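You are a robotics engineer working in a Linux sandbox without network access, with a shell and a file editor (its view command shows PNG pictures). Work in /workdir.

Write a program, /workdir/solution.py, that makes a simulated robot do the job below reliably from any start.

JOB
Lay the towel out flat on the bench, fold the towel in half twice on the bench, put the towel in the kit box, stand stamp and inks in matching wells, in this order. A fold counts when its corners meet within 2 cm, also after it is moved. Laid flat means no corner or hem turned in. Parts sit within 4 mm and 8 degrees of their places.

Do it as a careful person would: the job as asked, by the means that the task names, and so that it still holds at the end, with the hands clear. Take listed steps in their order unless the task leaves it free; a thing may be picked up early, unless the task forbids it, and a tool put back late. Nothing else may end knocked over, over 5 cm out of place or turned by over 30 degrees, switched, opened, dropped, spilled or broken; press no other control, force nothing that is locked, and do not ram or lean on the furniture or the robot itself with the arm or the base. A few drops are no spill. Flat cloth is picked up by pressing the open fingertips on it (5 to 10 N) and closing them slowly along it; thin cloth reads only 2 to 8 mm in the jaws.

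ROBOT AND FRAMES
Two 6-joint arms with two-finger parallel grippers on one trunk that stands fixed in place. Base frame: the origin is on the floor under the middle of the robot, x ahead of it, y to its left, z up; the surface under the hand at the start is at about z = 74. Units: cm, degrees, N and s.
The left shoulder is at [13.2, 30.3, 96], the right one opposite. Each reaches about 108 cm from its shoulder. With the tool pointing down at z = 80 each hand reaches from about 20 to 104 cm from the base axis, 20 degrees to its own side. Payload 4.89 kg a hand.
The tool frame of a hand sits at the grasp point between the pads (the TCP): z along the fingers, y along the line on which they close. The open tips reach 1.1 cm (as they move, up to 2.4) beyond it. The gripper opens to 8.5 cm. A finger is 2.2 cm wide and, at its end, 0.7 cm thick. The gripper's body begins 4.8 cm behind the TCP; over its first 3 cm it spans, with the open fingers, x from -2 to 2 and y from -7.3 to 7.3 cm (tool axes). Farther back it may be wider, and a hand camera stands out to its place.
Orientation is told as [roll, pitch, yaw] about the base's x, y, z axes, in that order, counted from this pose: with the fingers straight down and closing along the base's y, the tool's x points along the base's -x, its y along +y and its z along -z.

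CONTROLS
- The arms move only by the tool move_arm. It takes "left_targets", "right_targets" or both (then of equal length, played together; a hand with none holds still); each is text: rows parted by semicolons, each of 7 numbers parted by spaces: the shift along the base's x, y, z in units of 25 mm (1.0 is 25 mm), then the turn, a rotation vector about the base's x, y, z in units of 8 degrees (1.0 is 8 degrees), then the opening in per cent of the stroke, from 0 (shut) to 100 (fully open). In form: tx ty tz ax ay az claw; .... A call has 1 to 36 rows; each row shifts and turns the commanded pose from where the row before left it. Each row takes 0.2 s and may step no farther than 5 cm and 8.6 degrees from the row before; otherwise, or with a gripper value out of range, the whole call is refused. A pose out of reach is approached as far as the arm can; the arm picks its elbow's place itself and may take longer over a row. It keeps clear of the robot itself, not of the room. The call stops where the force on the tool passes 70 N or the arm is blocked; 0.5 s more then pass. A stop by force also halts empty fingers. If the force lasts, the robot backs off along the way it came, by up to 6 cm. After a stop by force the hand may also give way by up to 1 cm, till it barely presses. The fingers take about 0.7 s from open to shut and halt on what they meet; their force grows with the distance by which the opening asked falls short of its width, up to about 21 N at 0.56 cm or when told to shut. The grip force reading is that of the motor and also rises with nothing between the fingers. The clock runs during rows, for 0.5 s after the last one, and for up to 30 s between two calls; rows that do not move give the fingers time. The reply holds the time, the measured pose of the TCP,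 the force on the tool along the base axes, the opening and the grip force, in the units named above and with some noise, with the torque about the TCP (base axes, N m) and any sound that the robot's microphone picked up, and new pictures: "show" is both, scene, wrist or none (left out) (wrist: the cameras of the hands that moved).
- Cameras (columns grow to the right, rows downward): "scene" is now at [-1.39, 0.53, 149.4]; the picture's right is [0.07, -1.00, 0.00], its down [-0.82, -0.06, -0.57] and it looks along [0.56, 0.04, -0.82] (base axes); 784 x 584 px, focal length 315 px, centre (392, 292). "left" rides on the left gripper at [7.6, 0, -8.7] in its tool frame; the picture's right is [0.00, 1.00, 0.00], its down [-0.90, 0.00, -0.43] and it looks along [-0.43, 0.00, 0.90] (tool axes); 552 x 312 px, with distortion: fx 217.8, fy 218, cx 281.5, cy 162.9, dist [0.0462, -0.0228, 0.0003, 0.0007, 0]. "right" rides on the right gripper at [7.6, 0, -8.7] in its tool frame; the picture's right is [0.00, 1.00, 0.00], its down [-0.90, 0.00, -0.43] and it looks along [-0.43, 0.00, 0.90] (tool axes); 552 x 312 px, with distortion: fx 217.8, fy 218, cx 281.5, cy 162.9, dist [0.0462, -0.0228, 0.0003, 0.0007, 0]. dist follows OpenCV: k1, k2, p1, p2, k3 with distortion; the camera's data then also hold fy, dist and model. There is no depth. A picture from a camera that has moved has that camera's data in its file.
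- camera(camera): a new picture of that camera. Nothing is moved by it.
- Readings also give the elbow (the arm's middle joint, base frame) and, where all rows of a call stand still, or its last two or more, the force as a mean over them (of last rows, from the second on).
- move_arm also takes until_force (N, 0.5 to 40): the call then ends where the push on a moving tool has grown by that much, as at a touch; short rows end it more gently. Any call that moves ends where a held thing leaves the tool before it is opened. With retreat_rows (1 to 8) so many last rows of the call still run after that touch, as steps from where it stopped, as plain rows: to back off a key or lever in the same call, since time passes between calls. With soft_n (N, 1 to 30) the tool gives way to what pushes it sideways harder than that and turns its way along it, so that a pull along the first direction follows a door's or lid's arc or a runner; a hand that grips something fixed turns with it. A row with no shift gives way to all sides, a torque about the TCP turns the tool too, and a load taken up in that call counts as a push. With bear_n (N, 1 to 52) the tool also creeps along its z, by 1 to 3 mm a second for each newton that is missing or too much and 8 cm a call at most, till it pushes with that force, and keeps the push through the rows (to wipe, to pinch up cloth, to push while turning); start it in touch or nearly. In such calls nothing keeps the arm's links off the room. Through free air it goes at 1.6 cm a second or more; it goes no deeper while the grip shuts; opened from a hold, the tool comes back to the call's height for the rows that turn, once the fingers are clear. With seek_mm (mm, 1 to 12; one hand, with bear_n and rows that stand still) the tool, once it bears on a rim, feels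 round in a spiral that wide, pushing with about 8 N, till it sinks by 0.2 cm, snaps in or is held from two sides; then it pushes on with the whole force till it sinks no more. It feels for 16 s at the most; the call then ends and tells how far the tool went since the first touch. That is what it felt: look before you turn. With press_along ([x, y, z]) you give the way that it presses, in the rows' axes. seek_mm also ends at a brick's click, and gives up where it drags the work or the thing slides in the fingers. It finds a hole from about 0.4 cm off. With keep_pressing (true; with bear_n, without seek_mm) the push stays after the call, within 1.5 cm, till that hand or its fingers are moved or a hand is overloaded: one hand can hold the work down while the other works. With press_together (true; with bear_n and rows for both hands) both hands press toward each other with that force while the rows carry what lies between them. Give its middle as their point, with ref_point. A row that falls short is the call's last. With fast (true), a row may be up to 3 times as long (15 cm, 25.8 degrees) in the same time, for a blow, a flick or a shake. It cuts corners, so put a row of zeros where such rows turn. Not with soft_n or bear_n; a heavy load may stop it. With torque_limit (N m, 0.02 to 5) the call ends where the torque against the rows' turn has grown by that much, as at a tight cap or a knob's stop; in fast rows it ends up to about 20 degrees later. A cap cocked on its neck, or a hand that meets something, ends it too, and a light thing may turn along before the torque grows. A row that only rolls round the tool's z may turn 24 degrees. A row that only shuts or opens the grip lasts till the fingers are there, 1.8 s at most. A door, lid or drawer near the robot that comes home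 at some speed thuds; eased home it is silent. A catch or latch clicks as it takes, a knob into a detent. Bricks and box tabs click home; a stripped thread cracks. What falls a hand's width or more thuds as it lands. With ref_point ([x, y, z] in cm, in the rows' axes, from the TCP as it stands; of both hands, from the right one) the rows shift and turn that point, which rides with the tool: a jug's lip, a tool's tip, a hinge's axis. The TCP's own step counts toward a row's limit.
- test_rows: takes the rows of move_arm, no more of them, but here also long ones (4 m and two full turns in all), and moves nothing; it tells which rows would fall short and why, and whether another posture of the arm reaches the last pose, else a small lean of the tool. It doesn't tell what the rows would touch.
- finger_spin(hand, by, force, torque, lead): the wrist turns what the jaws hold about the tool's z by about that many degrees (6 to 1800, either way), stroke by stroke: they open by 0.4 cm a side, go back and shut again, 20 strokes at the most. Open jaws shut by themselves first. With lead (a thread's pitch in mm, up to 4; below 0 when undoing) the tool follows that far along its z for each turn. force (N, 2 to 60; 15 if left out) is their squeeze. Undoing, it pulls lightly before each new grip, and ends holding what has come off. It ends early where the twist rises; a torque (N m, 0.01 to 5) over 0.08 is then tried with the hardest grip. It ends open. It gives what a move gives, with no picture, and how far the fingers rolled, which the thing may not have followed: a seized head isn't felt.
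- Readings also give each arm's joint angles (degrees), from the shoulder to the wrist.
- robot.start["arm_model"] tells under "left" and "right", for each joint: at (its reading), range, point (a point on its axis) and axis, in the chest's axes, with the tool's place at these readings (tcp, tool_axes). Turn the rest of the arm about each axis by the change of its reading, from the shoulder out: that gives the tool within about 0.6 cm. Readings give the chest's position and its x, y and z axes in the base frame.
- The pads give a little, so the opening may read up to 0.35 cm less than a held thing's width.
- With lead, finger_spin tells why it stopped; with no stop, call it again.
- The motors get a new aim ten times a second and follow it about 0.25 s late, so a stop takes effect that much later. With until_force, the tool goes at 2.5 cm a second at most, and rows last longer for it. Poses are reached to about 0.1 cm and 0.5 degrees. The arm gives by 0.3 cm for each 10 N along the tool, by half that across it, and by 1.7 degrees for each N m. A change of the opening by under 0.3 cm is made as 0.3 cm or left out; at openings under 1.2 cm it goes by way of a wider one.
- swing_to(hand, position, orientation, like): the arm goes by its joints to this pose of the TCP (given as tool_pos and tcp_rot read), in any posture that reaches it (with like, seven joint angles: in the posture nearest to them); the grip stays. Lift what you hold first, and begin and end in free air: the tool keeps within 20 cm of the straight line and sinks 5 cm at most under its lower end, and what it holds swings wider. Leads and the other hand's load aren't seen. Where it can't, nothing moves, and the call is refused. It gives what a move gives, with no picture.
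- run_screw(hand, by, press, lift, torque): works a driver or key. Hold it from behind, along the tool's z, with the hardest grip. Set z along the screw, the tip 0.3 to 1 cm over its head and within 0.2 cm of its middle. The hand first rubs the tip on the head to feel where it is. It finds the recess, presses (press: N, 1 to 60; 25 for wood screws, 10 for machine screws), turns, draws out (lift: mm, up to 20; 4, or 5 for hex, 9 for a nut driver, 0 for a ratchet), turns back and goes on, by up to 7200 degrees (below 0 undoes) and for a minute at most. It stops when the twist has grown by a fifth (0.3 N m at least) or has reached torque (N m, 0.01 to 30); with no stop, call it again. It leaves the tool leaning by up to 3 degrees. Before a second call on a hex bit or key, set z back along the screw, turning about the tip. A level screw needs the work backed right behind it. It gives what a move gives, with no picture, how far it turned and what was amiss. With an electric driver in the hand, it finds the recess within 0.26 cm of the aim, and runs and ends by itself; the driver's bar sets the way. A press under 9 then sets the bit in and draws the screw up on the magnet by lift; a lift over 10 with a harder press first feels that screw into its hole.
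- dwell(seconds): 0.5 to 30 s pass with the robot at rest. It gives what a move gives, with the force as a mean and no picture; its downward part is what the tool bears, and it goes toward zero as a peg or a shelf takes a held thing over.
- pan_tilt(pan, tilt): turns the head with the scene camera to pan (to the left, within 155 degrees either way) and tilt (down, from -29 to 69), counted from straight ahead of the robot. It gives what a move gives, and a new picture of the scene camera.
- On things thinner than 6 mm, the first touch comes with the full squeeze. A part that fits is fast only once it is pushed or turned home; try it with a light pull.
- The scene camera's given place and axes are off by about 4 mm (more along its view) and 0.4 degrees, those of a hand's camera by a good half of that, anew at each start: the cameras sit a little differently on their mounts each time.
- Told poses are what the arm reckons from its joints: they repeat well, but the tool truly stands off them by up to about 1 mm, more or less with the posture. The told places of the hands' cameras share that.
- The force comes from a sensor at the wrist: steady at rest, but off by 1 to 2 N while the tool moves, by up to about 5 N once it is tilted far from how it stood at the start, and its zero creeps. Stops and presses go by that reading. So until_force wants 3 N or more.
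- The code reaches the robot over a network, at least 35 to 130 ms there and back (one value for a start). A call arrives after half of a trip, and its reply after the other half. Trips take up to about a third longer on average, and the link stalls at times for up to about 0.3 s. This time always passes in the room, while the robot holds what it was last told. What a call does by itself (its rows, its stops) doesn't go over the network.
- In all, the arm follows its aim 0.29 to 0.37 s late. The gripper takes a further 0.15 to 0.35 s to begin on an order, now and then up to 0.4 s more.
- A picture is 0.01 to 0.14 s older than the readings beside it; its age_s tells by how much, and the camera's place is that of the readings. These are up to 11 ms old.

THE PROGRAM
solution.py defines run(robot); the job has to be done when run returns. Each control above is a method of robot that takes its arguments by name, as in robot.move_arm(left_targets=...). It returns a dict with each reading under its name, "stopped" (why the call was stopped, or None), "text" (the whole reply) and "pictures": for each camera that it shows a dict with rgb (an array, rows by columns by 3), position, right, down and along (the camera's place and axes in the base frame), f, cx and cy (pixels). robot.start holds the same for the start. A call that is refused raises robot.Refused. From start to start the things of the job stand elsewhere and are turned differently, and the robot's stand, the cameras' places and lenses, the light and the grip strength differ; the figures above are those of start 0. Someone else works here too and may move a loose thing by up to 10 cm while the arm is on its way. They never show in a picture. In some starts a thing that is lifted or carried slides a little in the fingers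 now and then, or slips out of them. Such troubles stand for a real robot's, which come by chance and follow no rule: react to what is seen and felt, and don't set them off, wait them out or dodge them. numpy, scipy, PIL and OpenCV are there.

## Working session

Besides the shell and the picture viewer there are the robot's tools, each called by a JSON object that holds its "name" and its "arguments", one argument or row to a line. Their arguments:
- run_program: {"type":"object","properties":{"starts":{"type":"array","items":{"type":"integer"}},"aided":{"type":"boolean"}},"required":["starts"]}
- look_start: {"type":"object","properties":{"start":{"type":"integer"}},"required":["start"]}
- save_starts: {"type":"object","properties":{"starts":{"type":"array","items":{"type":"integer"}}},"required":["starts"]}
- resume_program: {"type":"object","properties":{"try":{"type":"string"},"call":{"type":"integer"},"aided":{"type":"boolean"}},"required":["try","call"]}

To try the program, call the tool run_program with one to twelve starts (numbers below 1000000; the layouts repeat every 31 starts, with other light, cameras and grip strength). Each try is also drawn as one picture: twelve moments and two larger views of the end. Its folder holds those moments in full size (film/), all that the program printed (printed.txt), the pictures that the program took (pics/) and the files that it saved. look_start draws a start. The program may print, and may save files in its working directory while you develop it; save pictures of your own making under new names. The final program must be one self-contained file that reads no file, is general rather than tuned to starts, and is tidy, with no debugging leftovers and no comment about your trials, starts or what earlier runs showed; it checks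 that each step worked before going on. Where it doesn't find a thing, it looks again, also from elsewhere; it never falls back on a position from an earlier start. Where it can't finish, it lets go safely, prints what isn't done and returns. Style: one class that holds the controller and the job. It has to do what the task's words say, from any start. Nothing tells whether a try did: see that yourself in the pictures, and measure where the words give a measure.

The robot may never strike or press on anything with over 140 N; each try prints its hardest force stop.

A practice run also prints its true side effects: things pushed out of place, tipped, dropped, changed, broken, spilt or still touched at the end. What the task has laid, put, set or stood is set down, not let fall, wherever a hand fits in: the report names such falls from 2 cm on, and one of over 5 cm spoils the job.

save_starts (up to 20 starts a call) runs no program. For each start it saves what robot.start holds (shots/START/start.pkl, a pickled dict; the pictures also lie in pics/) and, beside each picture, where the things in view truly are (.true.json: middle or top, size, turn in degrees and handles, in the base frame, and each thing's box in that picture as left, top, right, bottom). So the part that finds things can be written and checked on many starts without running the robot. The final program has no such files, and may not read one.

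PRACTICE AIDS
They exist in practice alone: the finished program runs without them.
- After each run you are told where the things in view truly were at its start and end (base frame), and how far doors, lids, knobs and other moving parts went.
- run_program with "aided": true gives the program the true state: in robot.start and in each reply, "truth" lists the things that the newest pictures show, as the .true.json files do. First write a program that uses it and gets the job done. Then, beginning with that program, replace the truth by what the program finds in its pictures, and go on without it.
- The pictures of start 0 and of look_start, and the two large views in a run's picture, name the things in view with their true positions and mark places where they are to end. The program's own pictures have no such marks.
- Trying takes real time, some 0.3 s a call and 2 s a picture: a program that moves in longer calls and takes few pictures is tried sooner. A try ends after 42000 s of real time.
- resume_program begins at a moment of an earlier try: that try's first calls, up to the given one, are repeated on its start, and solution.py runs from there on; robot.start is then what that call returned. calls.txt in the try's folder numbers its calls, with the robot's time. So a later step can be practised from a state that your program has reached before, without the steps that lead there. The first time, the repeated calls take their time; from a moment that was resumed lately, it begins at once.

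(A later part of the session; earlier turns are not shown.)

```bash
cd /workdir && wc -l src/*.py && cat src/00_head.py && cat src/10_arm.py
```

```text
   151 src/00_head.py
   301 src/10_arm.py
   165 src/20_see.py
   223 src/30_survey.py
   197 src/40_towel_see.py
   448 src/50_towel_hold.py
   129 src/55_smooth.py
   380 src/60_fold.py
   193 src/70_parts.py
  2187 total
"""Lay a towel flat, fold it twice, put it in the kit box, then seat the stamp and the inks.

Units are cm, degrees and N, in the base frame.  A hand's pose is six numbers: the point where
its shut fingertips meet, its yaw, and its lean (a level vector toward which the fingers point,
as long as the angle by which they leave the vertical).
"""
from itertools import combinations, permutations, product
from types import SimpleNamespace

import cv2
import numpy as np
from scipy import ndimage
from scipy.spatial.transform import Rotation

HANDS = ("left", "right")
SIDE = {"left": 1.0, "right": -1.0}
OTHER = {"left": "right", "right": "left"}
NEAR, FAR = -1, 1               # the towel's two long sides, and the ways toward them

BENCH_Z = 74.0
STROKE = 8.5                    # widest opening of the jaws
TIP = 2.4                       # from the TCP to the shut fingertips
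CAMERA_MOUNT = (-7.6, 0.0, 8.7 + TIP)   # a hand's camera, from its fingertips
FINGERTIP_HALVES = (0.9, 0.5)   # of the end face of the shut fingers
WRIST_RANGE = 168.0
MAX_LEAN = 42.0                 # at the bench; with more, the forearm comes down on things
TRUNK_FRONT = 26.0              # a wrist stays ahead of this
NEAREST_HOLD = 32.0             # a crease is carried no nearer to an arm's base
ARM_GAP = 2.5                   # least room between the two arms
ROOM = (15.0, 135.0, -105.0, 115.0)     # x and y bounds of the bench map
WOOD = np.array([1.17, 1.0, 0.815])     # the bench's colour in a balanced picture
WOOD_WARMTH = 0.35

TOWEL_LONG, TOWEL_SHORT = 47.3, 34.4
TOWEL_AREA = TOWEL_LONG * TOWEL_SHORT
TOWEL_DIAGONAL = float(np.hypot(TOWEL_LONG, TOWEL_SHORT))
PAD_LONG, PAD_SHORT = TOWEL_LONG / 2, TOWEL_SHORT / 2      # the towel, folded twice
FIRM = 0.135                    # jaws narrower than this hold cloth by its very edge
DOUBLED = 0.225                 # jaws wider than this hold more than one layer
FOURFOLD = 0.34                 # jaws wider than this hold a ridge of two layers
OUTLINE_STEP = 0.2
PATCH = np.array(list(product(np.linspace(-0.5, 0.5, 9), repeat=2)))    # points all over a unit square
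BITES = (2.6, 3.0, 3.8, 4.8)    # how much of a corner a pinch takes in, try after try
TRAIL_WIDTHS = (7, 10, 13, 14, 14, 12, 10, 8, 6)    # room beside a trailed towel, tail to head
FLING = ((-24, 0), (-16, 0), (-8, 0), (0, 0), (0, -2), (-7, -9), (-14, -17), (-17, -20))    # ahead, up
HOVER = 0.12                    # of a smoothing finger above the cloth
GRIP_INSETS = {1: 2.2, 2: 1.4, 4: 1.6}      # of a pinch from the end of a crease, by the towel's layers
HEM_INSET = -0.2                # a pinch on two hems takes only their very edge
RIDGE_OPENING, WIDE_OPENING, RIDGE_FORCE = 4.6, 8.2, 10
CREASE_BITES = {1: 2.3, 2: 2.1, 4: 2.8}     # how much of a crease is in the jaws, by the towel's layers
PAD_THICKNESS = 0.3
ROUGH_TOLERANCE, STRIP_TOLERANCE, PAD_TOLERANCE = 3.0, 2.0, 2.0
DABS = np.arange(-6.6, 6.7, 2.2)            # along each half of the first fold
DAB_INSET = 1.3                 # of a dab from the edge of a fold
TAUTNESS = 0.014                # by this share a carried crease is stretched
BAY_REACH = 13.1                # from the middle of the bay to where the last crease comes to lie
BRINK_ROOM = 28.0               # cloth can hang before a bench that is this far from the robot
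# How a lifted crease comes down.  Each stage gives the way still to go and the height, both as
# a share of the hanging length and some cm, and then the tilt of the hands.
OVER_BRINK = ((1, 7, 1, 2, 0), (1, 6, 0.45, 0, 0), (0.6, 3, 0.37, 0, 20), (0.25, 3, 0, 2.5, 30), (0, 0, 0, 1.3, 30))
OVER_WALL = ((1, 7, 1, 1.5, 0), (1, 0, 1, -0.5, 0), (0.2, 0, 0.36, 0, 0), (0, -0.8, 0, 1.3, 0), (0, 0, 0, 1.3, 30))
WITH_SWING = ((1, 15, 1, 2, 0), (1, -3, 1, -6, 15), (0, 0, 0, 1.2, 30))
SWING = ((0.39, 0), (0, 0), (0.5, 0.125), (1, 1))      # shares ahead and down

WELL_PITCH, STAMP_PITCH = 5.4, 5.8
WELL_Z = BENCH_Z + 2.3          # top of the insert that holds the wells
RING_RADIUS = 2.47
CAP_RADIUS = 1.8
POT_HEIGHT = 4.9
STAMP_SIDE, BLOCK_HEIGHT, STAMP_HEIGHT = 3.8, 2.7, 6.3
KNOB_RADIUS = 1.28
TRAY_Z = BENCH_Z + 0.5          # floor of the tray, and of the box
BOX_HALF, BOX_DEPTH = 14.5, 3.1
BAY_HALVES = np.array([13.8, 10.5])     # of the box's compartment for the towel
INKS = ("red", "yellow", "green", "blue")
PART_HEIGHT = {"stamp": STAMP_HEIGHT, **dict.fromkeys(INKS, POT_HEIGHT)}
GRIP_HEIGHT = {"stamp": BLOCK_HEIGHT, **dict.fromkeys(INKS, 2.4)}    # fingertips above a part's foot


class KitJob:
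    """Controls the two arms and carries out the job."""

    def __init__(self, robot):
        self.robot = robot
        self.state = dict(robot.start)
        self.opening = {hand: self.state[hand + "_grip_width"] for hand in HANDS}
        self.arms = {hand: self.measure_arm(robot.start["arm_model"][hand]) for hand in HANDS}
        self.mount_error = {"left": np.zeros(3), "right": np.zeros(3), "scene": np.zeros(3)}
        self.wood_seen = {camera: [] for camera in self.mount_error}
        self.bench = None
        self.box = None
        self.box_home = None
        self.parts = {}
        self.done = []
        self.site = None
        self.towel_near = None
        self.misses = []
        self.laid = []

    # ------------------------------------------------------------------ small geometry

    @staticmethod
    def changed(record, **fields):
        return SimpleNamespace(**{**vars(record), **fields})

    @staticmethod
    def unit(vector):
        vector = np.asarray(vector, float)
        return vector / np.maximum(np.linalg.norm(vector, axis=-1, keepdims=True), 1e-9)

    @staticmethod
    def heading(vector):
        return float(np.degrees(np.arctan2(vector[1], vector[0])))

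    @staticmethod
    def toward(degrees):
        return np.array([np.cos(np.radians(degrees)), np.sin(np.radians(degrees))])

    @staticmethod
    def leftward(vector):
        return np.array([-vector[1], vector[0]])

    @staticmethod
    def wrap(degrees, period=360.0):
        return (degrees + period / 2) % period - period / 2

    @staticmethod
    def gap(a, b):
        return float(np.linalg.norm(np.asarray(a)[:2] - np.asarray(b)[:2]))

    @staticmethod
    def at(point, z, yaw, lean=(0.0, 0.0)):
        return np.array([point[0], point[1], z, yaw, lean[0], lean[1]], float)

    @staticmethod
    def shifted(pose, by=(0.0, 0.0), z=None):
        pose = np.array(pose, float)
        pose[:2] += by
        if z is not None:
            pose[2] = z
        return pose

    @staticmethod
    def raised(pose, by):
        return pose + [0, 0, by, 0, 0, 0]

    def arc(self, first, last, profile):
        """Poses between two others, each given by its share of the way and its height."""
        return [self.shifted(first + share * (last - first), z=BENCH_Z + height)
                for share, height in profile]

    # ------------------------------------------------------------------ arm model

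    def measure_arm(self, model):
        """Link lengths and offsets of one arm, from the robot's own description."""
        points = np.array(model["point"]) + self.state["chest position"]
        normal = np.array(model["axis"][1])
        base, shoulder, _, elbow, wrist, _, flange = points

        def in_plane(vector):
            return np.linalg.norm(vector - normal * (vector @ normal))

        tcp = np.array(model["tcp"]) + self.state["chest position"]
        knuckle = (flange - wrist) @ model["axis"][5]
        return SimpleNamespace(
            base=base, upper=in_plane(elbow - shoulder), fore=in_plane(wrist - elbow),
            offset=(points[5] - base) @ normal, knuckle=abs(knuckle),
            hand=abs((tcp - wrist) @ model["axis"][6]) + TIP)

    @staticmethod
    def turn_of(pose):
        lean = Rotation.from_rotvec([pose[5], -pose[4], 0.0], degrees=True)
        return lean * Rotation.from_euler("z", pose[3], degrees=True)

    def fingers_of(self, pose):
        angle = np.radians(np.hypot(pose[4], pose[5]))
        return np.append(np.sin(angle) * self.unit(pose[4:6]), -np.cos(angle))

    def pose_of(self, tip, turn):
        fingers = turn.apply([0.0, 0.0, -1.0])
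        lean = np.degrees(np.arccos(np.clip(-fingers[2], -1, 1))) * self.unit(fingers[:2])
        pose = self.at(tip, tip[2], 0.0, lean)
        pose[3] = (self.turn_of(pose).inv() * turn).as_rotvec(degrees=True)[2]
        return pose

    def pose(self, hand):
        """The hand's present pose, with its yaw counted the way that the wrist can turn."""
        turn = Rotation.from_euler("xyz", self.state[hand + "_tcp_rot"], degrees=True)
        tip = self.state[hand + "_tool_pos"] + turn.apply([0.0, 0.0, -TIP])
        return self.unwound(hand, self.pose_of(tip, turn))

    def unwound(self, hand, pose):
        joints = self.posture(hand, pose)
        about = joints.bearing + joints.twist
        return self.at(pose, pose[2], about + self.wrap(pose[3] - about), pose[4:6])

    def posture(self, hand, pose):
        """Where the arm's joints are for a pose, and how much reach it has to spare."""
        arm = self.arms[hand]
        fingers = self.fingers_of(pose)
        knuckle = pose[:3] - arm.hand * fingers
        out = (knuckle - arm.base)[:2]
        skew = np.arcsin(np.clip(arm.offset / np.linalg.norm(out), -1, 1))
        bearing = self.heading(out) - np.degrees(skew)
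        ahead = np.append(self.toward(bearing), 0.0)
        normal = np.append(self.toward(bearing + 90), 0.0)
        forward = self.unit(np.cross(fingers, normal))
        corner = knuckle - arm.knuckle * forward
        wrist = corner - arm.offset * normal
        span = np.linalg.norm(wrist - arm.base)
        cosine = (arm.upper ** 2 + span ** 2 - arm.fore ** 2) / (2 * arm.upper * span)
        rise = np.arctan2(wrist[2] - arm.base[2], (wrist - arm.base) @ ahead)
        rise += np.arccos(np.clip(cosine, -1, 1))
        elbow = arm.base + arm.upper * (np.cos(rise) * ahead + [0.0, 0.0, np.sin(rise)])
        return SimpleNamespace(bearing=bearing, spare=arm.upper + arm.fore - span, elbow=elbow,
                               wrist=wrist, corner=corner, knuckle=knuckle,
                               inboard=arm.offset * normal,
                               cramped=span < 25 or (wrist - arm.base) @ ahead < 15,
                               twist=-self.heading(self.turn_of(pose).inv().apply(forward)))

    def reachable(self, hand, pose):
        return self.posture(hand, pose).spare >= 0.7

    def comfortable(self, hand, pose, spare=1.2):
        """Whether the arm takes a pose with room to spare, in its joints and from the wall."""
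        joints = self.posture(hand, pose)
        return (joints.spare >= spare and abs(joints.twist) < WRIST_RANGE and not joints.cramped
                and not self.overhang(hand, pose))

    def overhang(self, hand, pose):
        """By how much a hand is too near the bench's far edge, where a wall may stand."""
        if self.bench is None or pose[:2] @ self.bench.back < self.bench.depth - 35:
            return 0.0
        joints = self.posture(hand, pose)
        bulges = pose[:3] + self.turn_of(pose).apply([CAMERA_MOUNT, (0, 3, 8), (0, -3, 8)])
        bulges = np.vstack([bulges, joints.knuckle, joints.corner])
        return max((bulges[:, :2] @ self.bench.back).max() + 6.0 - self.bench.depth, 0.0)

    def allowed(self, hand, pose):
        """The nearest pose that is within reach and clear of the wall."""
        pose = self.leaned(hand, pose)
        excess = self.overhang(hand, pose)
        return self.shifted(pose, -excess * self.bench.back) if excess else pose

    def leaned(self, hand, pose, way=None):
        """The pose, leaning just as far as the arm needs (outward unless told), else drawn in."""
        if self.reachable(hand, pose):
            return pose
        outward = self.unit(pose[:2] - self.arms[hand].base[:2])
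        way = outward if way is None else way
        along, most = pose[4:6] @ way, np.clip(MAX_LEAN + pose[2] - BENCH_Z - 2, MAX_LEAN, 76)
        room = max(np.sqrt(max(along ** 2 + most ** 2 - pose[4:6] @ pose[4:6], 0)) - along, 0)

        def eased(amount):
            inward, lean = -max(amount - room, 0) * outward, min(amount, room) * way
            return pose + [*inward, 0, 0, *lean]

        low, high = 0.0, room + 30
        for _ in range(9):
            middle = (low + high) / 2
            low, high = (low, middle) if self.reachable(hand, eased(middle)) else (middle, high)
        return eased(high)

    def body(self, hand, pose, opening):
        """Spheres (x, y, z, radius) that cover the arm and its hand."""
        joints, base = self.posture(hand, pose), self.arms[hand].base
        turn = self.turn_of(pose)
        camera_side, closing, back = turn.apply([[-1, 0, 0], [0, 1, 0], [0, 0, 1]])
        tip, inboard = pose[:3], joints.inboard
        limbs = [(base + inboard, joints.elbow + inboard, 7.5),
                 (joints.elbow + inboard, joints.elbow, 7.5),
                 (joints.elbow, joints.wrist, 5.0),
                 (joints.wrist - 0.1 * inboard, joints.corner, 5.0),
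                 (1.2 * joints.corner - 0.2 * joints.knuckle, joints.knuckle, 4.7),
                 (joints.knuckle + 2 * back, tip + 11 * back, 4.7),
                 (tip + 11.5 * back - 2.5 * camera_side, tip + 12 * back + 8 * camera_side, 3.0)]
        for sign in (-1, 1):
            root = tip + 8 * back + sign * (2.5 + 0.3 * opening) * closing
            limbs.append((tip + back + sign * opening / 2 * closing, root, 2.2))
        spheres = []
        for start, end, radius in limbs:
            count = int(np.linalg.norm(end - start) / (0.6 * radius)) + 2
            spheres += [[*centre, radius] for centre in np.linspace(start, end, count)]
        return np.array(spheres)

    def headroom(self, pose, opening):
        """How far a hand, apart from its fingertips, stays above the bench and what is on it."""
        half = opening / 2
        stations = [(1.1, half + 1.3, 3.0), (2.0, half + 3.0, 5.0), (2.0, 6.4 + 0.22 * half, 8.5),
                    (4.3, 2.5, 11.0)]
        outline = ndimage.zoom(stations, (2.5, 1), order=1)
        points = [(a * x, b * y, z) for x, y, z in outline for a in (-1, 1) for b in (-1, 1)]
        points += [(x, y, z) for x, z in ((-5.5, 10.0), (-9.8, 11.0)) for y in (-2.4, 2.4)]
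        points = pose[:3] + self.turn_of(pose).apply(points)
        return float((points[:, 2] - self.ground(points, 1.0)).min())

    def ground(self, points, radius):
        """The height of what lies under these points, or this near to them."""
        return np.select([self.depth_in_bay(points) > radius, self.depth_in_box(points) > -radius,
                          self.clearance(points) < radius, self.on_bench(points) > -radius],
                         [TRAY_Z, TRAY_Z + BOX_DEPTH, TRAY_Z + STAMP_HEIGHT, BENCH_Z])

    def manageable(self, hand, pose, before=None):
        """Whether the arm takes a pose clear of everything, without unwinding its wrist on the way."""
        joints = self.posture(hand, pose)
        if joints.spare < 0.9 or before is not None and abs(joints.twist - self.posture(hand, before).twist) > 180:
            return False
        bulges = np.array([joints.knuckle, joints.corner, joints.wrist])
        return (joints.knuckle[0] > TRUNK_FRONT and self.comfortable(hand, pose, 0.9)
                and self.gap(joints.knuckle, self.arms[hand].base) > NEAREST_HOLD
                and (pose[2] > BENCH_Z + 15 or self.headroom(pose, 2.0) > 0.7
                     and (bulges[:, 2] - self.ground(bulges, 8.0)).min() > 9))

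    def room_between(self, poses, opening=4.0):
        """The clear distance between the two arms at these poses."""
        return self.apart(*(self.body(hand, poses[hand], opening) for hand in HANDS))

    @staticmethod
    def apart(first, second):
        distance = np.linalg.norm(first[:, None, :3] - second[None, :, :3], axis=2)
        return float((distance - first[:, None, 3] - second[None, :, 3]).min())

    def cheapest(self, options, opening):
        """Of each hand's options (a pose and a cost), the best that keep the arms apart, or None."""
        bodies = {}
        for choice in sorted(product(*options.values()), key=lambda both: sum(o.cost for o in both)):
            for hand, option in zip(options, choice):
                if id(option) not in bodies:
                    bodies[id(option)] = self.body(hand, option.pose, opening)
            if len(choice) == 1 or self.apart(*(bodies[id(option)] for option in choice)) > ARM_GAP:
                return dict(zip(options, choice))
        return None

    # ------------------------------------------------------------------ motion

    def call(self, control, **arguments):
        reply = getattr(self.robot, control)(**arguments)
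        self.state.update(reply)
        return reply

    def send(self, rows, **options):
        targets = {hand + "_targets": "; ".join(" ".join(f"{value:.4f}" for value in row)
                                                for row in own) for hand, own in rows.items()}
        return self.call("move_arm", **targets, **options)

    def rows_along(self, hand, poses):
        turns = Rotation.concatenate([self.turn_of(pose) for pose in poses])
        tcp = poses[:, :3] - TIP * turns.apply([0.0, 0.0, -1.0])
        steps = (turns[1:] * turns[:-1].inv()).as_rotvec(degrees=True)
        claw = np.full(len(steps), np.clip(100 * self.opening[hand] / STROKE, 0, 100))
        return np.column_stack([np.diff(tcp, axis=0) / 2.5, steps / 8, claw])

    def timed(self, paths, step, ease):
        """Turn waypoints into one pose a row, in step for both hands and smoothed over `ease`."""
        routes = {}
        for hand, waypoints in paths.items():
            stops = [self.pose(hand)]
            stops += [self.unwound(hand, self.allowed(hand, pose)) for pose in waypoints]
            legs = [np.linspace(a, b, 13)[1:] for a, b in zip(stops, stops[1:])]
            routes[hand] = np.array(stops[:1] + [self.allowed(hand, p) for p in np.vstack(legs)])
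        effort = 1e-6
        for hand, route in routes.items():
            rows = self.rows_along(hand, route)
            effort = np.maximum(effort, np.linalg.norm(rows[:, :3], axis=1) * 2.5 / step)
            effort = np.maximum(effort, np.linalg.norm(rows[:, 3:6], axis=1))
        clock = np.concatenate([[0.0], np.cumsum(effort)])
        ticks = np.linspace(0.0, clock[-1], int(np.ceil(clock[-1])) + 1)
        ticks = np.pad(ticks, ease - 1, mode="edge")
        window = np.ones(ease) / ease
        return {hand: np.column_stack([np.convolve(np.interp(ticks, clock, column), window, "valid")
                                       for column in route.T]) for hand, route in routes.items()}

    def move(self, paths, step=4.5, ease=2, opening=None, **options):
        """Lead each hand through its waypoints.  True if nothing stopped it and it got there."""
        if opening is not None:
            self.opening.update({hand: opening for hand in paths})
        routes = self.timed(paths, step, ease)
        for first in range(0, len(next(iter(routes.values()))) - 1, 35):
            rows = {}
            for hand, route in routes.items():
                part = route[first + 1:first + 36]
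                part = part + np.outer(np.linspace(1, 0, len(part) + 1)[1:],
                                       self.pose(hand) - route[first])
                rows[hand] = self.rows_along(hand, np.vstack([self.pose(hand), part, part[-1]]))
            try:
                if self.send(rows, **options)["stopped"]:
                    return False
            except self.robot.Refused:
                return False
        return all(np.linalg.norm(self.pose(hand)[:3] - route[-1, :3]) < 1.5
                   for hand, route in routes.items())

    def play(self, paths, counts, **options):
        """Lead each hand through its waypoints in one call, with so many rows to each."""
        clock, rows = np.cumsum([0, *counts]), {}
        for hand, path in paths.items():
            columns = [np.interp(range(clock[-1] + 1), clock, column)
                       for column in np.vstack([self.pose(hand), path]).T]
            rows[hand] = self.rows_along(hand, np.column_stack(columns))
        return self.send(rows, **options)

    def go(self, paths, **options):
        """A move that has to arrive."""
        if not self.move(paths, **options):
            raise RuntimeError(self.state["stopped"] or "a hand did not get to its place")

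    def set_jaws(self, hands, opening):
        self.opening.update({hand: opening for hand in hands})
        self.send({hand: [[0, 0, 0, 0, 0, 0, 100 * opening / STROKE]] for hand in hands})

    def width(self, hand):
        return self.state[hand + "_grip_width"]

    def risen(self, hand, z):
        """The hand's pose, upright and at least this high."""
        pose = self.pose(hand)
        return self.at(pose, max(pose[2], z), pose[3])

    def travel(self, goals, over=BENCH_Z + 12, **options):
        """Take empty hands to their goals, high enough to pass over all that is on the bench."""
        def paths():
            return {hand: [self.risen(hand, over), self.shifted(goal, z=max(goal[2], over)), goal]
                    for hand, goal in goals.items()}

        if len(goals) == 1:
            self.make_way(*paths().popitem())
        if not self.move(paths(), **options):
            if self.state["stopped"]:
                raise RuntimeError(self.state["stopped"])
            self.park(*(hand for hand in HANDS if hand not in self.holding()))
            self.go(paths(), **options)

    def make_way(self, hand, waypoints):
        """Park the idle arm, as far out as need be, if it stands in the way of the working one."""
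        idle, stops = OTHER[hand], [self.pose(hand), *waypoints]
        poses = np.vstack([np.linspace(a, b, 5) for a, b in zip(stops, stops[1:])])
        swept = np.vstack([self.body(hand, self.leaned(hand, pose), STROKE) for pose in poses])

        def room(pose):
            return min(self.apart(swept, self.body(idle, pose, STROKE)), 6)

        if room(self.pose(idle)) < 6 and idle not in self.holding():
            spots = [self.shifted(self.parked(idle), [-out / 3, SIDE[idle] * out]) for out in (0, 10, 20)]
            self.go({idle: [self.risen(idle, BENCH_Z + 14), max(spots, key=room)]})

    def parked(self, hand):
        aside = 14.0 if hand == "left" else 4.0
        return self.at(self.arms[hand].base[:2] + [42.0, aside], BENCH_Z + 26, 0.0)

    def park(self, *hands):
        self.go({hand: [self.risen(hand, BENCH_Z + 14), self.parked(hand)] for hand in hands})
```

```bash
cd /workdir && cat src/60_fold.py
```

```text
    # ------------------------------------------------------------------ folding and boxing
    # Both hands pinch up the ends of a crease and lift it, so that the two halves hang side by
    # side.  Drawn along as they come down, the hems trail out evenly and lie on each other.

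    def checked(self, shape, long, tolerance):
        """The outline of the folded towel, which has to be a clean rectangle of this length."""
        if min(max(self.misfit(shape, *size)) for size in permutations((long, PAD_SHORT))) > tolerance:
            raise RuntimeError("the towel's corners don't meet")
        return shape

    def crease_of(self, shape, heading, layers):
        """The line to lift an outline by, across the side that runs most nearly along a heading."""
        corners = self.box_round(shape).corners
        sides = np.roll(corners, -1, axis=0) - corners
        sides = (sides - np.roll(sides, 2, axis=0)) / 2
        heading += self.wrap(self.heading(max(sides, key=np.linalg.norm)) - heading, 90)
        length, width = ((sides @ self.toward(heading + turn)).max() for turn in (0, 90))
        return self.crease_at(corners.mean(axis=0), heading, length, width, layers)

    def crease_at(self, centre, heading, length, width, layers):
        """The line to lift a towel by: its middle line, or its last crease once it has four layers.

        Of the depth that the towel will have behind that line, a drop hangs from the fingertips.
        """
        ahead, depth = (length / 2 - CREASE_BITES[4], length) if layers == 4 else (0.0, length / 2)
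        return SimpleNamespace(middle=centre + ahead * self.toward(heading), heading=heading,
                               layers=layers, sense=int(layers == 4), width=width, depth=depth, sidestep=0.0, hem=1,
                               span=width - 2 * GRIP_INSETS[layers], drop=depth - CREASE_BITES[layers])

    def crease_after(self, plan):
        """The next line to lift the towel by, once it is halved as planned."""
        crease, turn = plan.crease, 90 * (plan.crease.layers == 1)
        return self.crease_at(self.middle_on(crease, plan.berth), plan.berth.heading + turn,
                              crease.width, crease.depth, 2 * crease.layers)

    def middle_on(self, crease, berth):
        return berth.end + (crease.depth / 2 - crease.drop) * self.toward(berth.heading)

    def fold_lengthwise(self, shape):
        """Fold the flat towel into a long strip.  Gives the crease for the second fold."""
        missing = self.box_round(shape).missing
        plan = self.plan_lift(self.crease_of(shape, self.site.angle, 1))
        self.pick_up(plan, self.pinch_ridge)
        self.fly(plan)
        self.find_box()
        self.mark_obstacles()
        shape = self.checked(self.find_towel(), TOWEL_LONG, ROUGH_TOLERANCE)
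        crease = self.crease_of(shape, self.crease_after(plan).heading, 2)
        self.press_strip(crease)
        # The fuller of the two upper corners is the one to go underneath: it is less apt to turn in.
        return self.scan_strip(self.changed(crease, sense=np.sign(missing @ [1, -1, 1, -1])))

    def out_to_hem(self, crease, shape):
        """The crease, made longer so that it ends on the hem."""
        out = crease.hem * self.toward(crease.heading + 90)
        more = self.rim(shape, crease.middle + crease.span / 2 * out, out) - HEM_INSET
        return self.changed(crease, middle=crease.middle + more / 2 * out, span=crease.span + more,
                            sidestep=crease.sidestep + crease.hem * more / 2)

    def rim(self, shape, point, out):
        """How far out an outline passes a point."""
        along, across = ((shape.outline[~shape.cut] - point) @ np.column_stack([self.leftward(out), out])).T
        across = across[(abs(along) < 2.5) & (abs(across) < 6)]
        if not len(across):
            raise RuntimeError("the towel is not where it was")
        return float(np.median(across))

    def scan_strip(self, crease):
        """The crease across the strip, found anew from straight above both of its ends."""
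        way = self.toward(crease.heading % 180)
        self.travel({hand: self.overhead(hand, crease.middle + SIDE[hand] * PAD_LONG * way,
                                         self.heading(-SIDE[hand] * way)) for hand in HANDS}, opening=STROKE)
        shape = self.checked(self.completed(list(map(self.picture, HANDS)), crease.middle),
                             TOWEL_LONG, STRIP_TOLERANCE)
        return self.out_to_hem(self.changed(self.crease_of(shape, crease.heading, 2), sense=crease.sense), shape)

    def press_strip(self, crease):
        """Dab along the strip's folded side, so that it stays sharp."""
        way = self.toward(crease.heading % 180)
        middle = crease.middle + (crease.width / 2 - DAB_INSET) * self.toward(crease.heading - 90)
        for along in DABS:
            self.dab({hand: middle + (along + SIDE[hand] * 11.6) * way for hand in HANDS}, way, 0.08)
        self.lift(HANDS, 5)

    def dab(self, spots, way, height):
        """Press the cloth down to a height with the open fingertips, round a spot for each hand."""
        stands = self.cheapest({hand: list(self.dabbing_stands(hand, spot, way, height))
                                for hand, spot in spots.items()}, WIDE_OPENING)
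        if stands is None:
            return
        if any(abs(stand.pose - self.pose(hand)).max() > 7.5 for hand, stand in stands.items()):
            self.travel({hand: self.raised(stand.pose, 2.6) for hand, stand in stands.items()}, opening=WIDE_OPENING)
        self.play({hand: [self.shifted(self.pose(hand), z=stand.pose[2] + 2.6),
                          *(self.raised(stand.pose, by) for by in (2.6, 0.6, 0, 0))]
                   for hand, stand in stands.items()}, [1, 2, 1, 1, 2])

    def dabbing_stands(self, hand, point, way, height):
        """The poses in which both open fingertips bear on the cloth round a point."""
        for pose in self.stances(hand, point, way, 0.0, WIDE_OPENING):
            sloping, _, upright = abs(self.turn_of(pose).as_matrix()[2])
            pose[2] += FINGERTIP_HALVES[0] * sloping - self.shortening(WIDE_OPENING) * upright + height
            yield SimpleNamespace(pose=pose, cost=np.hypot(*pose[4:6]) + abs(pose - self.pose(hand))[3:].sum() / 2)

    def fold_across(self, crease):
        """Fold the strip in half.  Gives the crease to carry it by."""
        plan = self.take_strip(crease)
        self.fly(plan)
        shape = self.checked(self.find_towel(36), PAD_LONG, ROUGH_TOLERANCE)
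        out = self.toward(plan.berth.heading + 135 * plan.sense)
        corners = self.box_round(shape).corners
        self.iron([SimpleNamespace(point=corners[np.argmax(corners @ out)], size=1.0, out=out)])
        shape = self.checked(self.find_towel(36), PAD_LONG, PAD_TOLERANCE)
        # The loose corners splay out as they hang, so their side gets more room in the box.
        crease = self.crease_of(shape, plan.berth.heading, 4)
        return self.out_to_hem(self.changed(crease, hem=plan.sense, sidestep=-0.4 * plan.sense), shape)

    def take_strip(self, crease):
        """Pinch up the strip's middle until both hems stay in the jaws.  Gives the plan to follow."""
        for _ in range(8):
            plan = self.plan_lift(crease)
            if self.pick_up(plan, self.pinch_ridge):
                return plan
            self.move({hand: [self.shifted(self.pose(hand), z=BENCH_Z + 1)] for hand in HANDS}, step=1.0)
            self.release_ridge(3.0)
            self.stretch(crease)
            crease = self.scan_strip(crease)
        raise RuntimeError("the towel's lower layer would not stay in the jaws")

    def stretch(self, crease):
        """Draw a ridge flat again, from as far out on both sides of it as the arms can."""
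        way = self.toward(crease.heading % 180)
        for reach in (17, 13, 10):
            if self.shove({hand: crease.middle + SIDE[hand] * np.outer([reach, reach + 2.4], way)
                           for hand in HANDS}, rows=6):
                break

    def box_towel(self, crease):
        """Lift the folded towel by its last crease into the bay, and see that it lies inside."""
        self.find_box()
        plan = self.plan_lift(crease)
        self.pick_up(plan, self.pinch_crease)
        self.fly(plan)
        self.find_box()
        shape = self.checked(self.find_towel(36), PAD_LONG, PAD_TOLERANCE)
        if self.depth_in_bay(shape.outline).min() < -1.0:
            raise RuntimeError("the towel hangs over the wall of the box")

    def berths_for(self, crease):
        """Places to lay a crease, the handiest first."""
        if crease.layers == 4:
            return self.berths_in_bay()
        berths = [*self.berths_at_brink(crease), *self.berths_by_box(crease), *self.berths_on_bench(crease)]
        return sorted(berths, key=lambda berth: berth.trouble)[:15]

    def berths_in_bay(self):
        """The ways into the bay: over a wall, or else straight down."""
        return [SimpleNamespace(end=self.box.bay + (BAY_REACH - CREASE_BITES[4]) * way, heading=self.heading(way),
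                                floor=TRAY_Z, profile=OVER_WALL[skip:], trouble=6.0 * skip + self.drift(way))
                for skip in (0, 1) for way in (-self.box.along, self.box.along)]

    def drift(self, way):
        """What speaks against drawing cloth over the box's wall this way: the box follows a little."""
        return max((self.box.centre - self.box_home) @ way, 0) ** 2

    def berths_at_brink(self, crease):
        """Berths onto which the towel is drawn over the near edge of the bench."""
        out, brink = self.bench.edges[2]
        if -brink < BRINK_ROOM:
            return []
        ends = (brink - crease.drop - 2.5 - crease.layers) * out + np.outer(np.arange(-60, 60), self.leftward(out))
        return self.rated(crease, ends, self.heading(-out), OVER_BRINK, crease.drop - 1)

    def berths_by_box(self, crease):
        """Berths onto which the strip is drawn out of the bay, over a wall."""
        for way, half in zip((self.box.along, self.box.across), BAY_HALVES * (crease.layers == 2)):
            if half:
                ends = self.box.bay + np.outer([half + crease.drop + 4.0], way)
                yield from self.rated(crease, ends, self.heading(way), OVER_WALL, crease.drop - 2, 1 + self.drift(way))

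    def berths_on_bench(self, crease):
        """Berths with no edge before them, where the lowest layer is apt to end a little short."""
        ends = self.bench.grid.points[::3, ::3, :2].reshape(-1, 2)
        ends = ends[(np.linalg.norm(ends - crease.middle, axis=1) < 45) & (self.elbow_room(ends) > 0)]
        for turn in range(-180, 180, 15):
            trouble = 3.0 * crease.layers + (self.wrap(turn, 180) / (90 * crease.layers)) ** 2
            yield from self.rated(crease, ends, crease.heading + turn, WITH_SWING, crease.drop + 12, trouble)

    def rated(self, crease, ends, heading, profile, run, trouble=0.0):
        """The berths at the best of these ends, by their room over a run and their reach."""
        way, along = self.toward(heading), self.toward(heading + 90)
        bite, (right, side_wall) = crease.depth - crease.drop, self.bench.edges[3]
        patch = (PATCH * [run + bite, crease.width] + [(bite - run) / 2, 0]) @ [way, along]
        again = self.middle_on(crease, SimpleNamespace(end=ends, heading=heading))
        margins = [self.elbow_room(ends[:, None] + patch).min(axis=1) - 2.5]
        for hand, arm in self.arms.items():
            own = ends + SIDE[hand] * along[1] * crease.span / 2 * along - arm.base[:2]
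            spans = np.linalg.norm([own, own - (crease.drop + profile[0][1]) * way], axis=2)
            margins += [*0.6 * (100 - spans), *0.6 * (spans - NEAREST_HOLD),
                        0.5 * (92 - np.linalg.norm(again - arm.base[:2], axis=1)),
                        side_wall - (own + arm.base[:2]) @ right - 20]
        trouble += (np.exp(-0.6 * np.array(margins)).sum(axis=0)
                    + np.linalg.norm(ends - run * way - crease.middle, axis=1) / 300)
        for _ in range(3 if crease.layers == 1 else 1):
            best = trouble.argmin()
            if margins[0][best] > -2:
                yield SimpleNamespace(end=ends[best], heading=heading, floor=BENCH_Z, profile=profile,
                                      trouble=trouble[best])
            trouble[np.linalg.norm(ends - ends[best], axis=1) < 4] = np.inf

    @staticmethod
    def strain(hold):
        return sum(grip.cost for grip in hold.values())

    def holds_on(self, crease):
        """The ways for both hands to stand on the ends of a crease, the most upright first."""
        line, holds = np.array([*crease.middle, BENCH_Z + 1.0, crease.heading, 0.0]), []
        for side in (1, -1):
            ways = [[list(self.posed(hand, self.first_leanings(crease, side * SIDE[hand], turn), line))
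                     for turn in (-90, 90)] for hand in HANDS]
            holds += [self.cheapest(dict(zip(HANDS, options)), RIDGE_OPENING) for options in product(*ways)]
        return sorted(filter(None, holds), key=self.strain)

    @staticmethod
    def first_leanings(crease, end, turn):
        """The ways to pinch one end of a crease, with the fingers leaning along it."""
        slack = 14 if crease.layers > 1 and end == crease.hem else 20
        return [SimpleNamespace(offset=end * crease.span / 2, turn=turn, lean=lean, pinched=lean, tilt=0,
                                cost=(lean / slack) ** 2, pose=None) for lean in range(-35, 36, 7)]

    def next_leanings(self, grip, wish):
        """The ways to go on from a grip: leaning nearly as it pinched, and tilted nearly as wished."""
        for bend, tilt in product((0, -9, 9, -18, 18), grip.tilt + np.arange(-30, 31, 10)):
            cost = (bend / 12) ** 2 + ((tilt - wish) / (45 - abs(wish) / 2)) ** 2 + ((tilt - grip.tilt) / 70) ** 2
            yield self.changed(grip, lean=grip.pinched + bend, tilt=tilt, cost=cost)

    def posed(self, hand, grips, line):
        """Those of these grips on a line (x, y, z, heading) that the arm can take, with their poses."""
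        way = self.toward(line[3])
        along = self.leftward(way)
        for grip in grips:
            upright = self.at(line[:2] + grip.offset * along, line[2], line[3] + grip.turn, grip.lean * along)
            tilting = self.turn_of(self.at(line, 0.0, 0.0, -grip.tilt * way))
            pose = self.unwound(hand, self.pose_of(upright[:3], tilting * self.turn_of(upright)))
            if self.manageable(hand, pose, grip.pose):
                yield self.changed(grip, pose=pose)

    def flight(self, crease, berth, turn):
        """The lines by which a crease rises, turns by this much on its way, and lands on a berth."""
        way, heading = self.toward(berth.heading), crease.heading + turn
        sense = np.sign(way @ self.toward(heading))
        end = berth.end + crease.sidestep * self.toward(heading + 90)
        landing = [[*end - (back * crease.drop + more_back) * way,
                    berth.floor + up * crease.drop + more_up, heading, sense * tilt]
                   for back, more_back, up, more_up, tilt in berth.profile]
        count = int(max(abs(turn) / 22, self.gap(crease.middle, landing[0]) / 14)) + 1
        lines = np.linspace([*crease.middle, 0.0, crease.heading, 0.0], landing[0], 4 * count + 1)
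        under = lines[:, :2] + np.multiply.outer(np.linspace(-0.5, 0.5, 7) * crease.span, self.toward(lines[:, 3] + 90).T)
        lines[:, 2] = ndimage.maximum_filter1d(self.ground(under, 3.5).max(axis=0), 7) + crease.drop + 2
        return np.vstack([lines[::4], landing])

    def plan_lift(self, crease):
        plan = self.easiest_lift(crease, 60.0, crease.layers < 4)
        if plan is None:
            raise RuntimeError("the two hands can't carry the towel from where it lies")
        return plan

    def easiest_lift(self, crease, budget, look_ahead):
        """The way to lift and lay a crease that is easiest, counting the lift to follow; or None."""
        best, firsts = None, self.holds_on(crease)
        for berth in self.berths_for(crease):
            for plan in self.flights(crease, berth, firsts, budget):
                if look_ahead and plan.cost < budget:
                    sequel = self.easiest_lift(self.crease_after(plan), min(budget - plan.cost, 25.0), False)
                    plan.cost += sequel.cost + self.narrowness(sequel.crease) if sequel else 25.0
                if plan.cost < budget:
                    best, budget = plan, 0.9 * plan.cost - 0.3
        return best

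    def narrowness(self, crease):
        """What speaks against a crease's place: a little off it, the hands might find no hold."""
        return sum(3.0 for way in self.toward(np.arange(0, 360, 90)).T
                   if not self.holds_on(self.changed(crease, middle=crease.middle + 2.5 * way)))

    def flights(self, crease, berth, firsts, budget):
        """The series of holds that take a crease to a berth.

        Their sense is 1 if the half that lies ahead of the crease comes to lie underneath, else -1.
        """
        turns = {sense: self.wrap(berth.heading - crease.heading + 90 * (1 - sense)) for sense in (1, -1)}
        for (sense, turn), first in product(turns.items(), firsts):
            holds, lines = [first], self.flight(crease, berth, turn)
            cost = berth.trouble + 2 * self.strain(first) + (turn / 120) ** 2 + 4.0 * (sense == -crease.sense)
            cost += 2.0 * (lines[:, 2].max() > TRAY_Z + STAMP_HEIGHT + crease.drop)
            while cost < budget and len(holds) <= len(lines) and abs(turn) < 150:
                line = lines[len(holds) - 1]
                holds.append(self.cheapest({hand: list(self.posed(hand, self.next_leanings(grip, line[4]), line))
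                                            for hand, grip in holds[-1].items()}, 1.0))
                cost += self.strain(holds[-1]) / 3 if holds[-1] else np.inf
            if cost < budget and len(holds) > len(lines):
                yield SimpleNamespace(cost=cost, holds=holds, crease=crease, berth=berth, sense=sense)

    def pick_up(self, plan, grasp):
        """Grasp a crease and raise it a little.  True if the jaws have kept all of its layers."""
        crease, grips = plan.crease, plan.holds[0]
        stands, least = {hand: grip.pose for hand, grip in grips.items()}, dict.fromkeys(HANDS, FIRM)
        if crease.layers > 1:
            hand = max(grips, key=lambda hand: grips[hand].offset * crease.hem)
            stands[hand], least[hand] = self.stand_on_hem(hand, stands[hand], crease), FOURFOLD
        self.travel({hand: self.aside(hand, stand) for hand, stand in stands.items()}, opening=RIDGE_OPENING)
        self.go({hand: [self.shifted(stand, z=BENCH_Z + 7)] for hand, stand in stands.items()})
        grasp(stands, crease)
        self.play({hand: 2 * [self.raised(self.pose(hand), 2.0)] for hand in HANDS}, [3, 8])
        return all(self.width(hand) > least[hand] for hand in HANDS)

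    def stand_on_hem(self, hand, pose, crease):
        """The pose for a pinch on the hems, made exact by a close look."""
        out = crease.hem * self.toward(crease.heading + 90)
        self.travel({hand: self.overhead(hand, pose[:2], pose[3])}, over=BENCH_Z + 6, opening=STROKE)
        shape = self.silhouette([self.picture(hand)], pose, 30, 0.1)
        inset = HEM_INSET + np.interp(pose[4:6] @ out, (-21, 0, 21), (0.4, 0, -0.7))
        return self.shifted(pose, (self.rim(shape, pose[:2], out) - inset) * out)

    def fly(self, plan):
        """Lift the crease that the hands have pinched, and lay it on its berth."""
        height = max(BENCH_Z + 6, *(self.pose(hand)[2] + 1 for hand in HANDS))
        self.go({hand: [self.at(self.pose(hand), height, grip.pose[3], grip.pose[4:6])]
                 for hand, grip in plan.holds[0].items()}, step=1.0)
        if min(map(self.width, HANDS)) < FIRM:
            raise RuntimeError("a hand has not got hold of the towel")
        paths = {hand: np.array([hold[hand].pose for hold in plan.holds]) for hand in HANDS}
        share = TAUTNESS + self.gap(*map(self.pose, HANDS)) / plan.crease.span - 1
        stretch = share / 2 * (paths["left"] - paths["right"]) * [1, 1, 0, 0, 0, 0]
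        paths = {hand: path + SIDE[hand] * stretch for hand, path in paths.items()}
        count = len(plan.berth.profile)
        self.carry({hand: path[1:-count] for hand, path in paths.items()}, step=2.0, ease=6)
        self.towel_near = self.middle_on(plan.crease, plan.berth)
        land = self.swing_down if plan.berth.profile is WITH_SWING else self.draw_down
        land({hand: path[-count:] for hand, path in paths.items()})
        self.release_ridge(1.8 if plan.crease.layers == 1 else 5.0)

    def swing_down(self, paths):
        """Swing the hems back as they come down: landing upright, the lowest would turn under."""
        swings = {hand: [high + (low - high) * [ahead, ahead, down, ahead, ahead, ahead] for ahead, down in SWING]
                  for hand, (high, low, *_) in paths.items()}
        self.carry({hand: [paths[hand][0], swing[0]] for hand, swing in swings.items()}, step=1.6, ease=5)
        self.play({hand: self.pose(hand) + swing[1:] - swing[0] for hand, swing in swings.items()},
                  [1] * (len(SWING) - 1), fast=True)
        self.draw_down({hand: path[2:] for hand, path in paths.items()})

    def draw_down(self, paths):
        self.carry(paths, step=1.6, ease=3)

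    def aside(self, hand, pose):
        """A pose above this one, and well away from the other hand."""
        return self.at(pose[:2] + 12 * self.unit(self.parked(hand)[:2] - self.parked(OTHER[hand])[:2]),
                       BENCH_Z + 13, pose[3], pose[4:6] / 2)

    def pinch_ridge(self, poses, crease):
        """Press the open fingertips on the cloth and push it up between them."""
        self.go({hand: [self.shifted(pose, z=BENCH_Z + 2.5)] for hand, pose in poses.items()},
                opening=2 * CREASE_BITES[crease.layers])
        self.settle(poses)
        self.stroke(dict.fromkeys(poses, np.zeros(2)), 0.0, RIDGE_FORCE, (4, 9, 3))

    def pinch_crease(self, poses, crease):
        """Pin all four layers down with one finger, and sweep the crease up to it with the other."""
        way, opening = self.toward(crease.heading), CREASE_BITES[4] + 1.0
        roll = self.roll_over(PAD_THICKNESS, opening)
        poses = {hand: pose + [*opening / 2 * way, 0, 0, *-roll * way] for hand, pose in poses.items()}
        self.go({hand: [self.shifted(pose, z=BENCH_Z + 3)] for hand, pose in poses.items()}, opening=opening)
        self.settle(poses)
        self.stroke(dict.fromkeys(poses, way), 0.0, RIDGE_FORCE, (4, 9, 3), PAD_THICKNESS)

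    def release_ridge(self, opening):
        """Open both hands, draw them back along the fingers, and part them."""
        self.set_jaws(HANDS, 1.8)
        poses = {hand: self.pose(hand) for hand in HANDS}
        self.move({hand: [pose - [*7.0 * self.fingers_of(pose), 0, 0, 0], self.aside(hand, pose)]
                   for hand, pose in poses.items()}, step=2.0, opening=opening)
```

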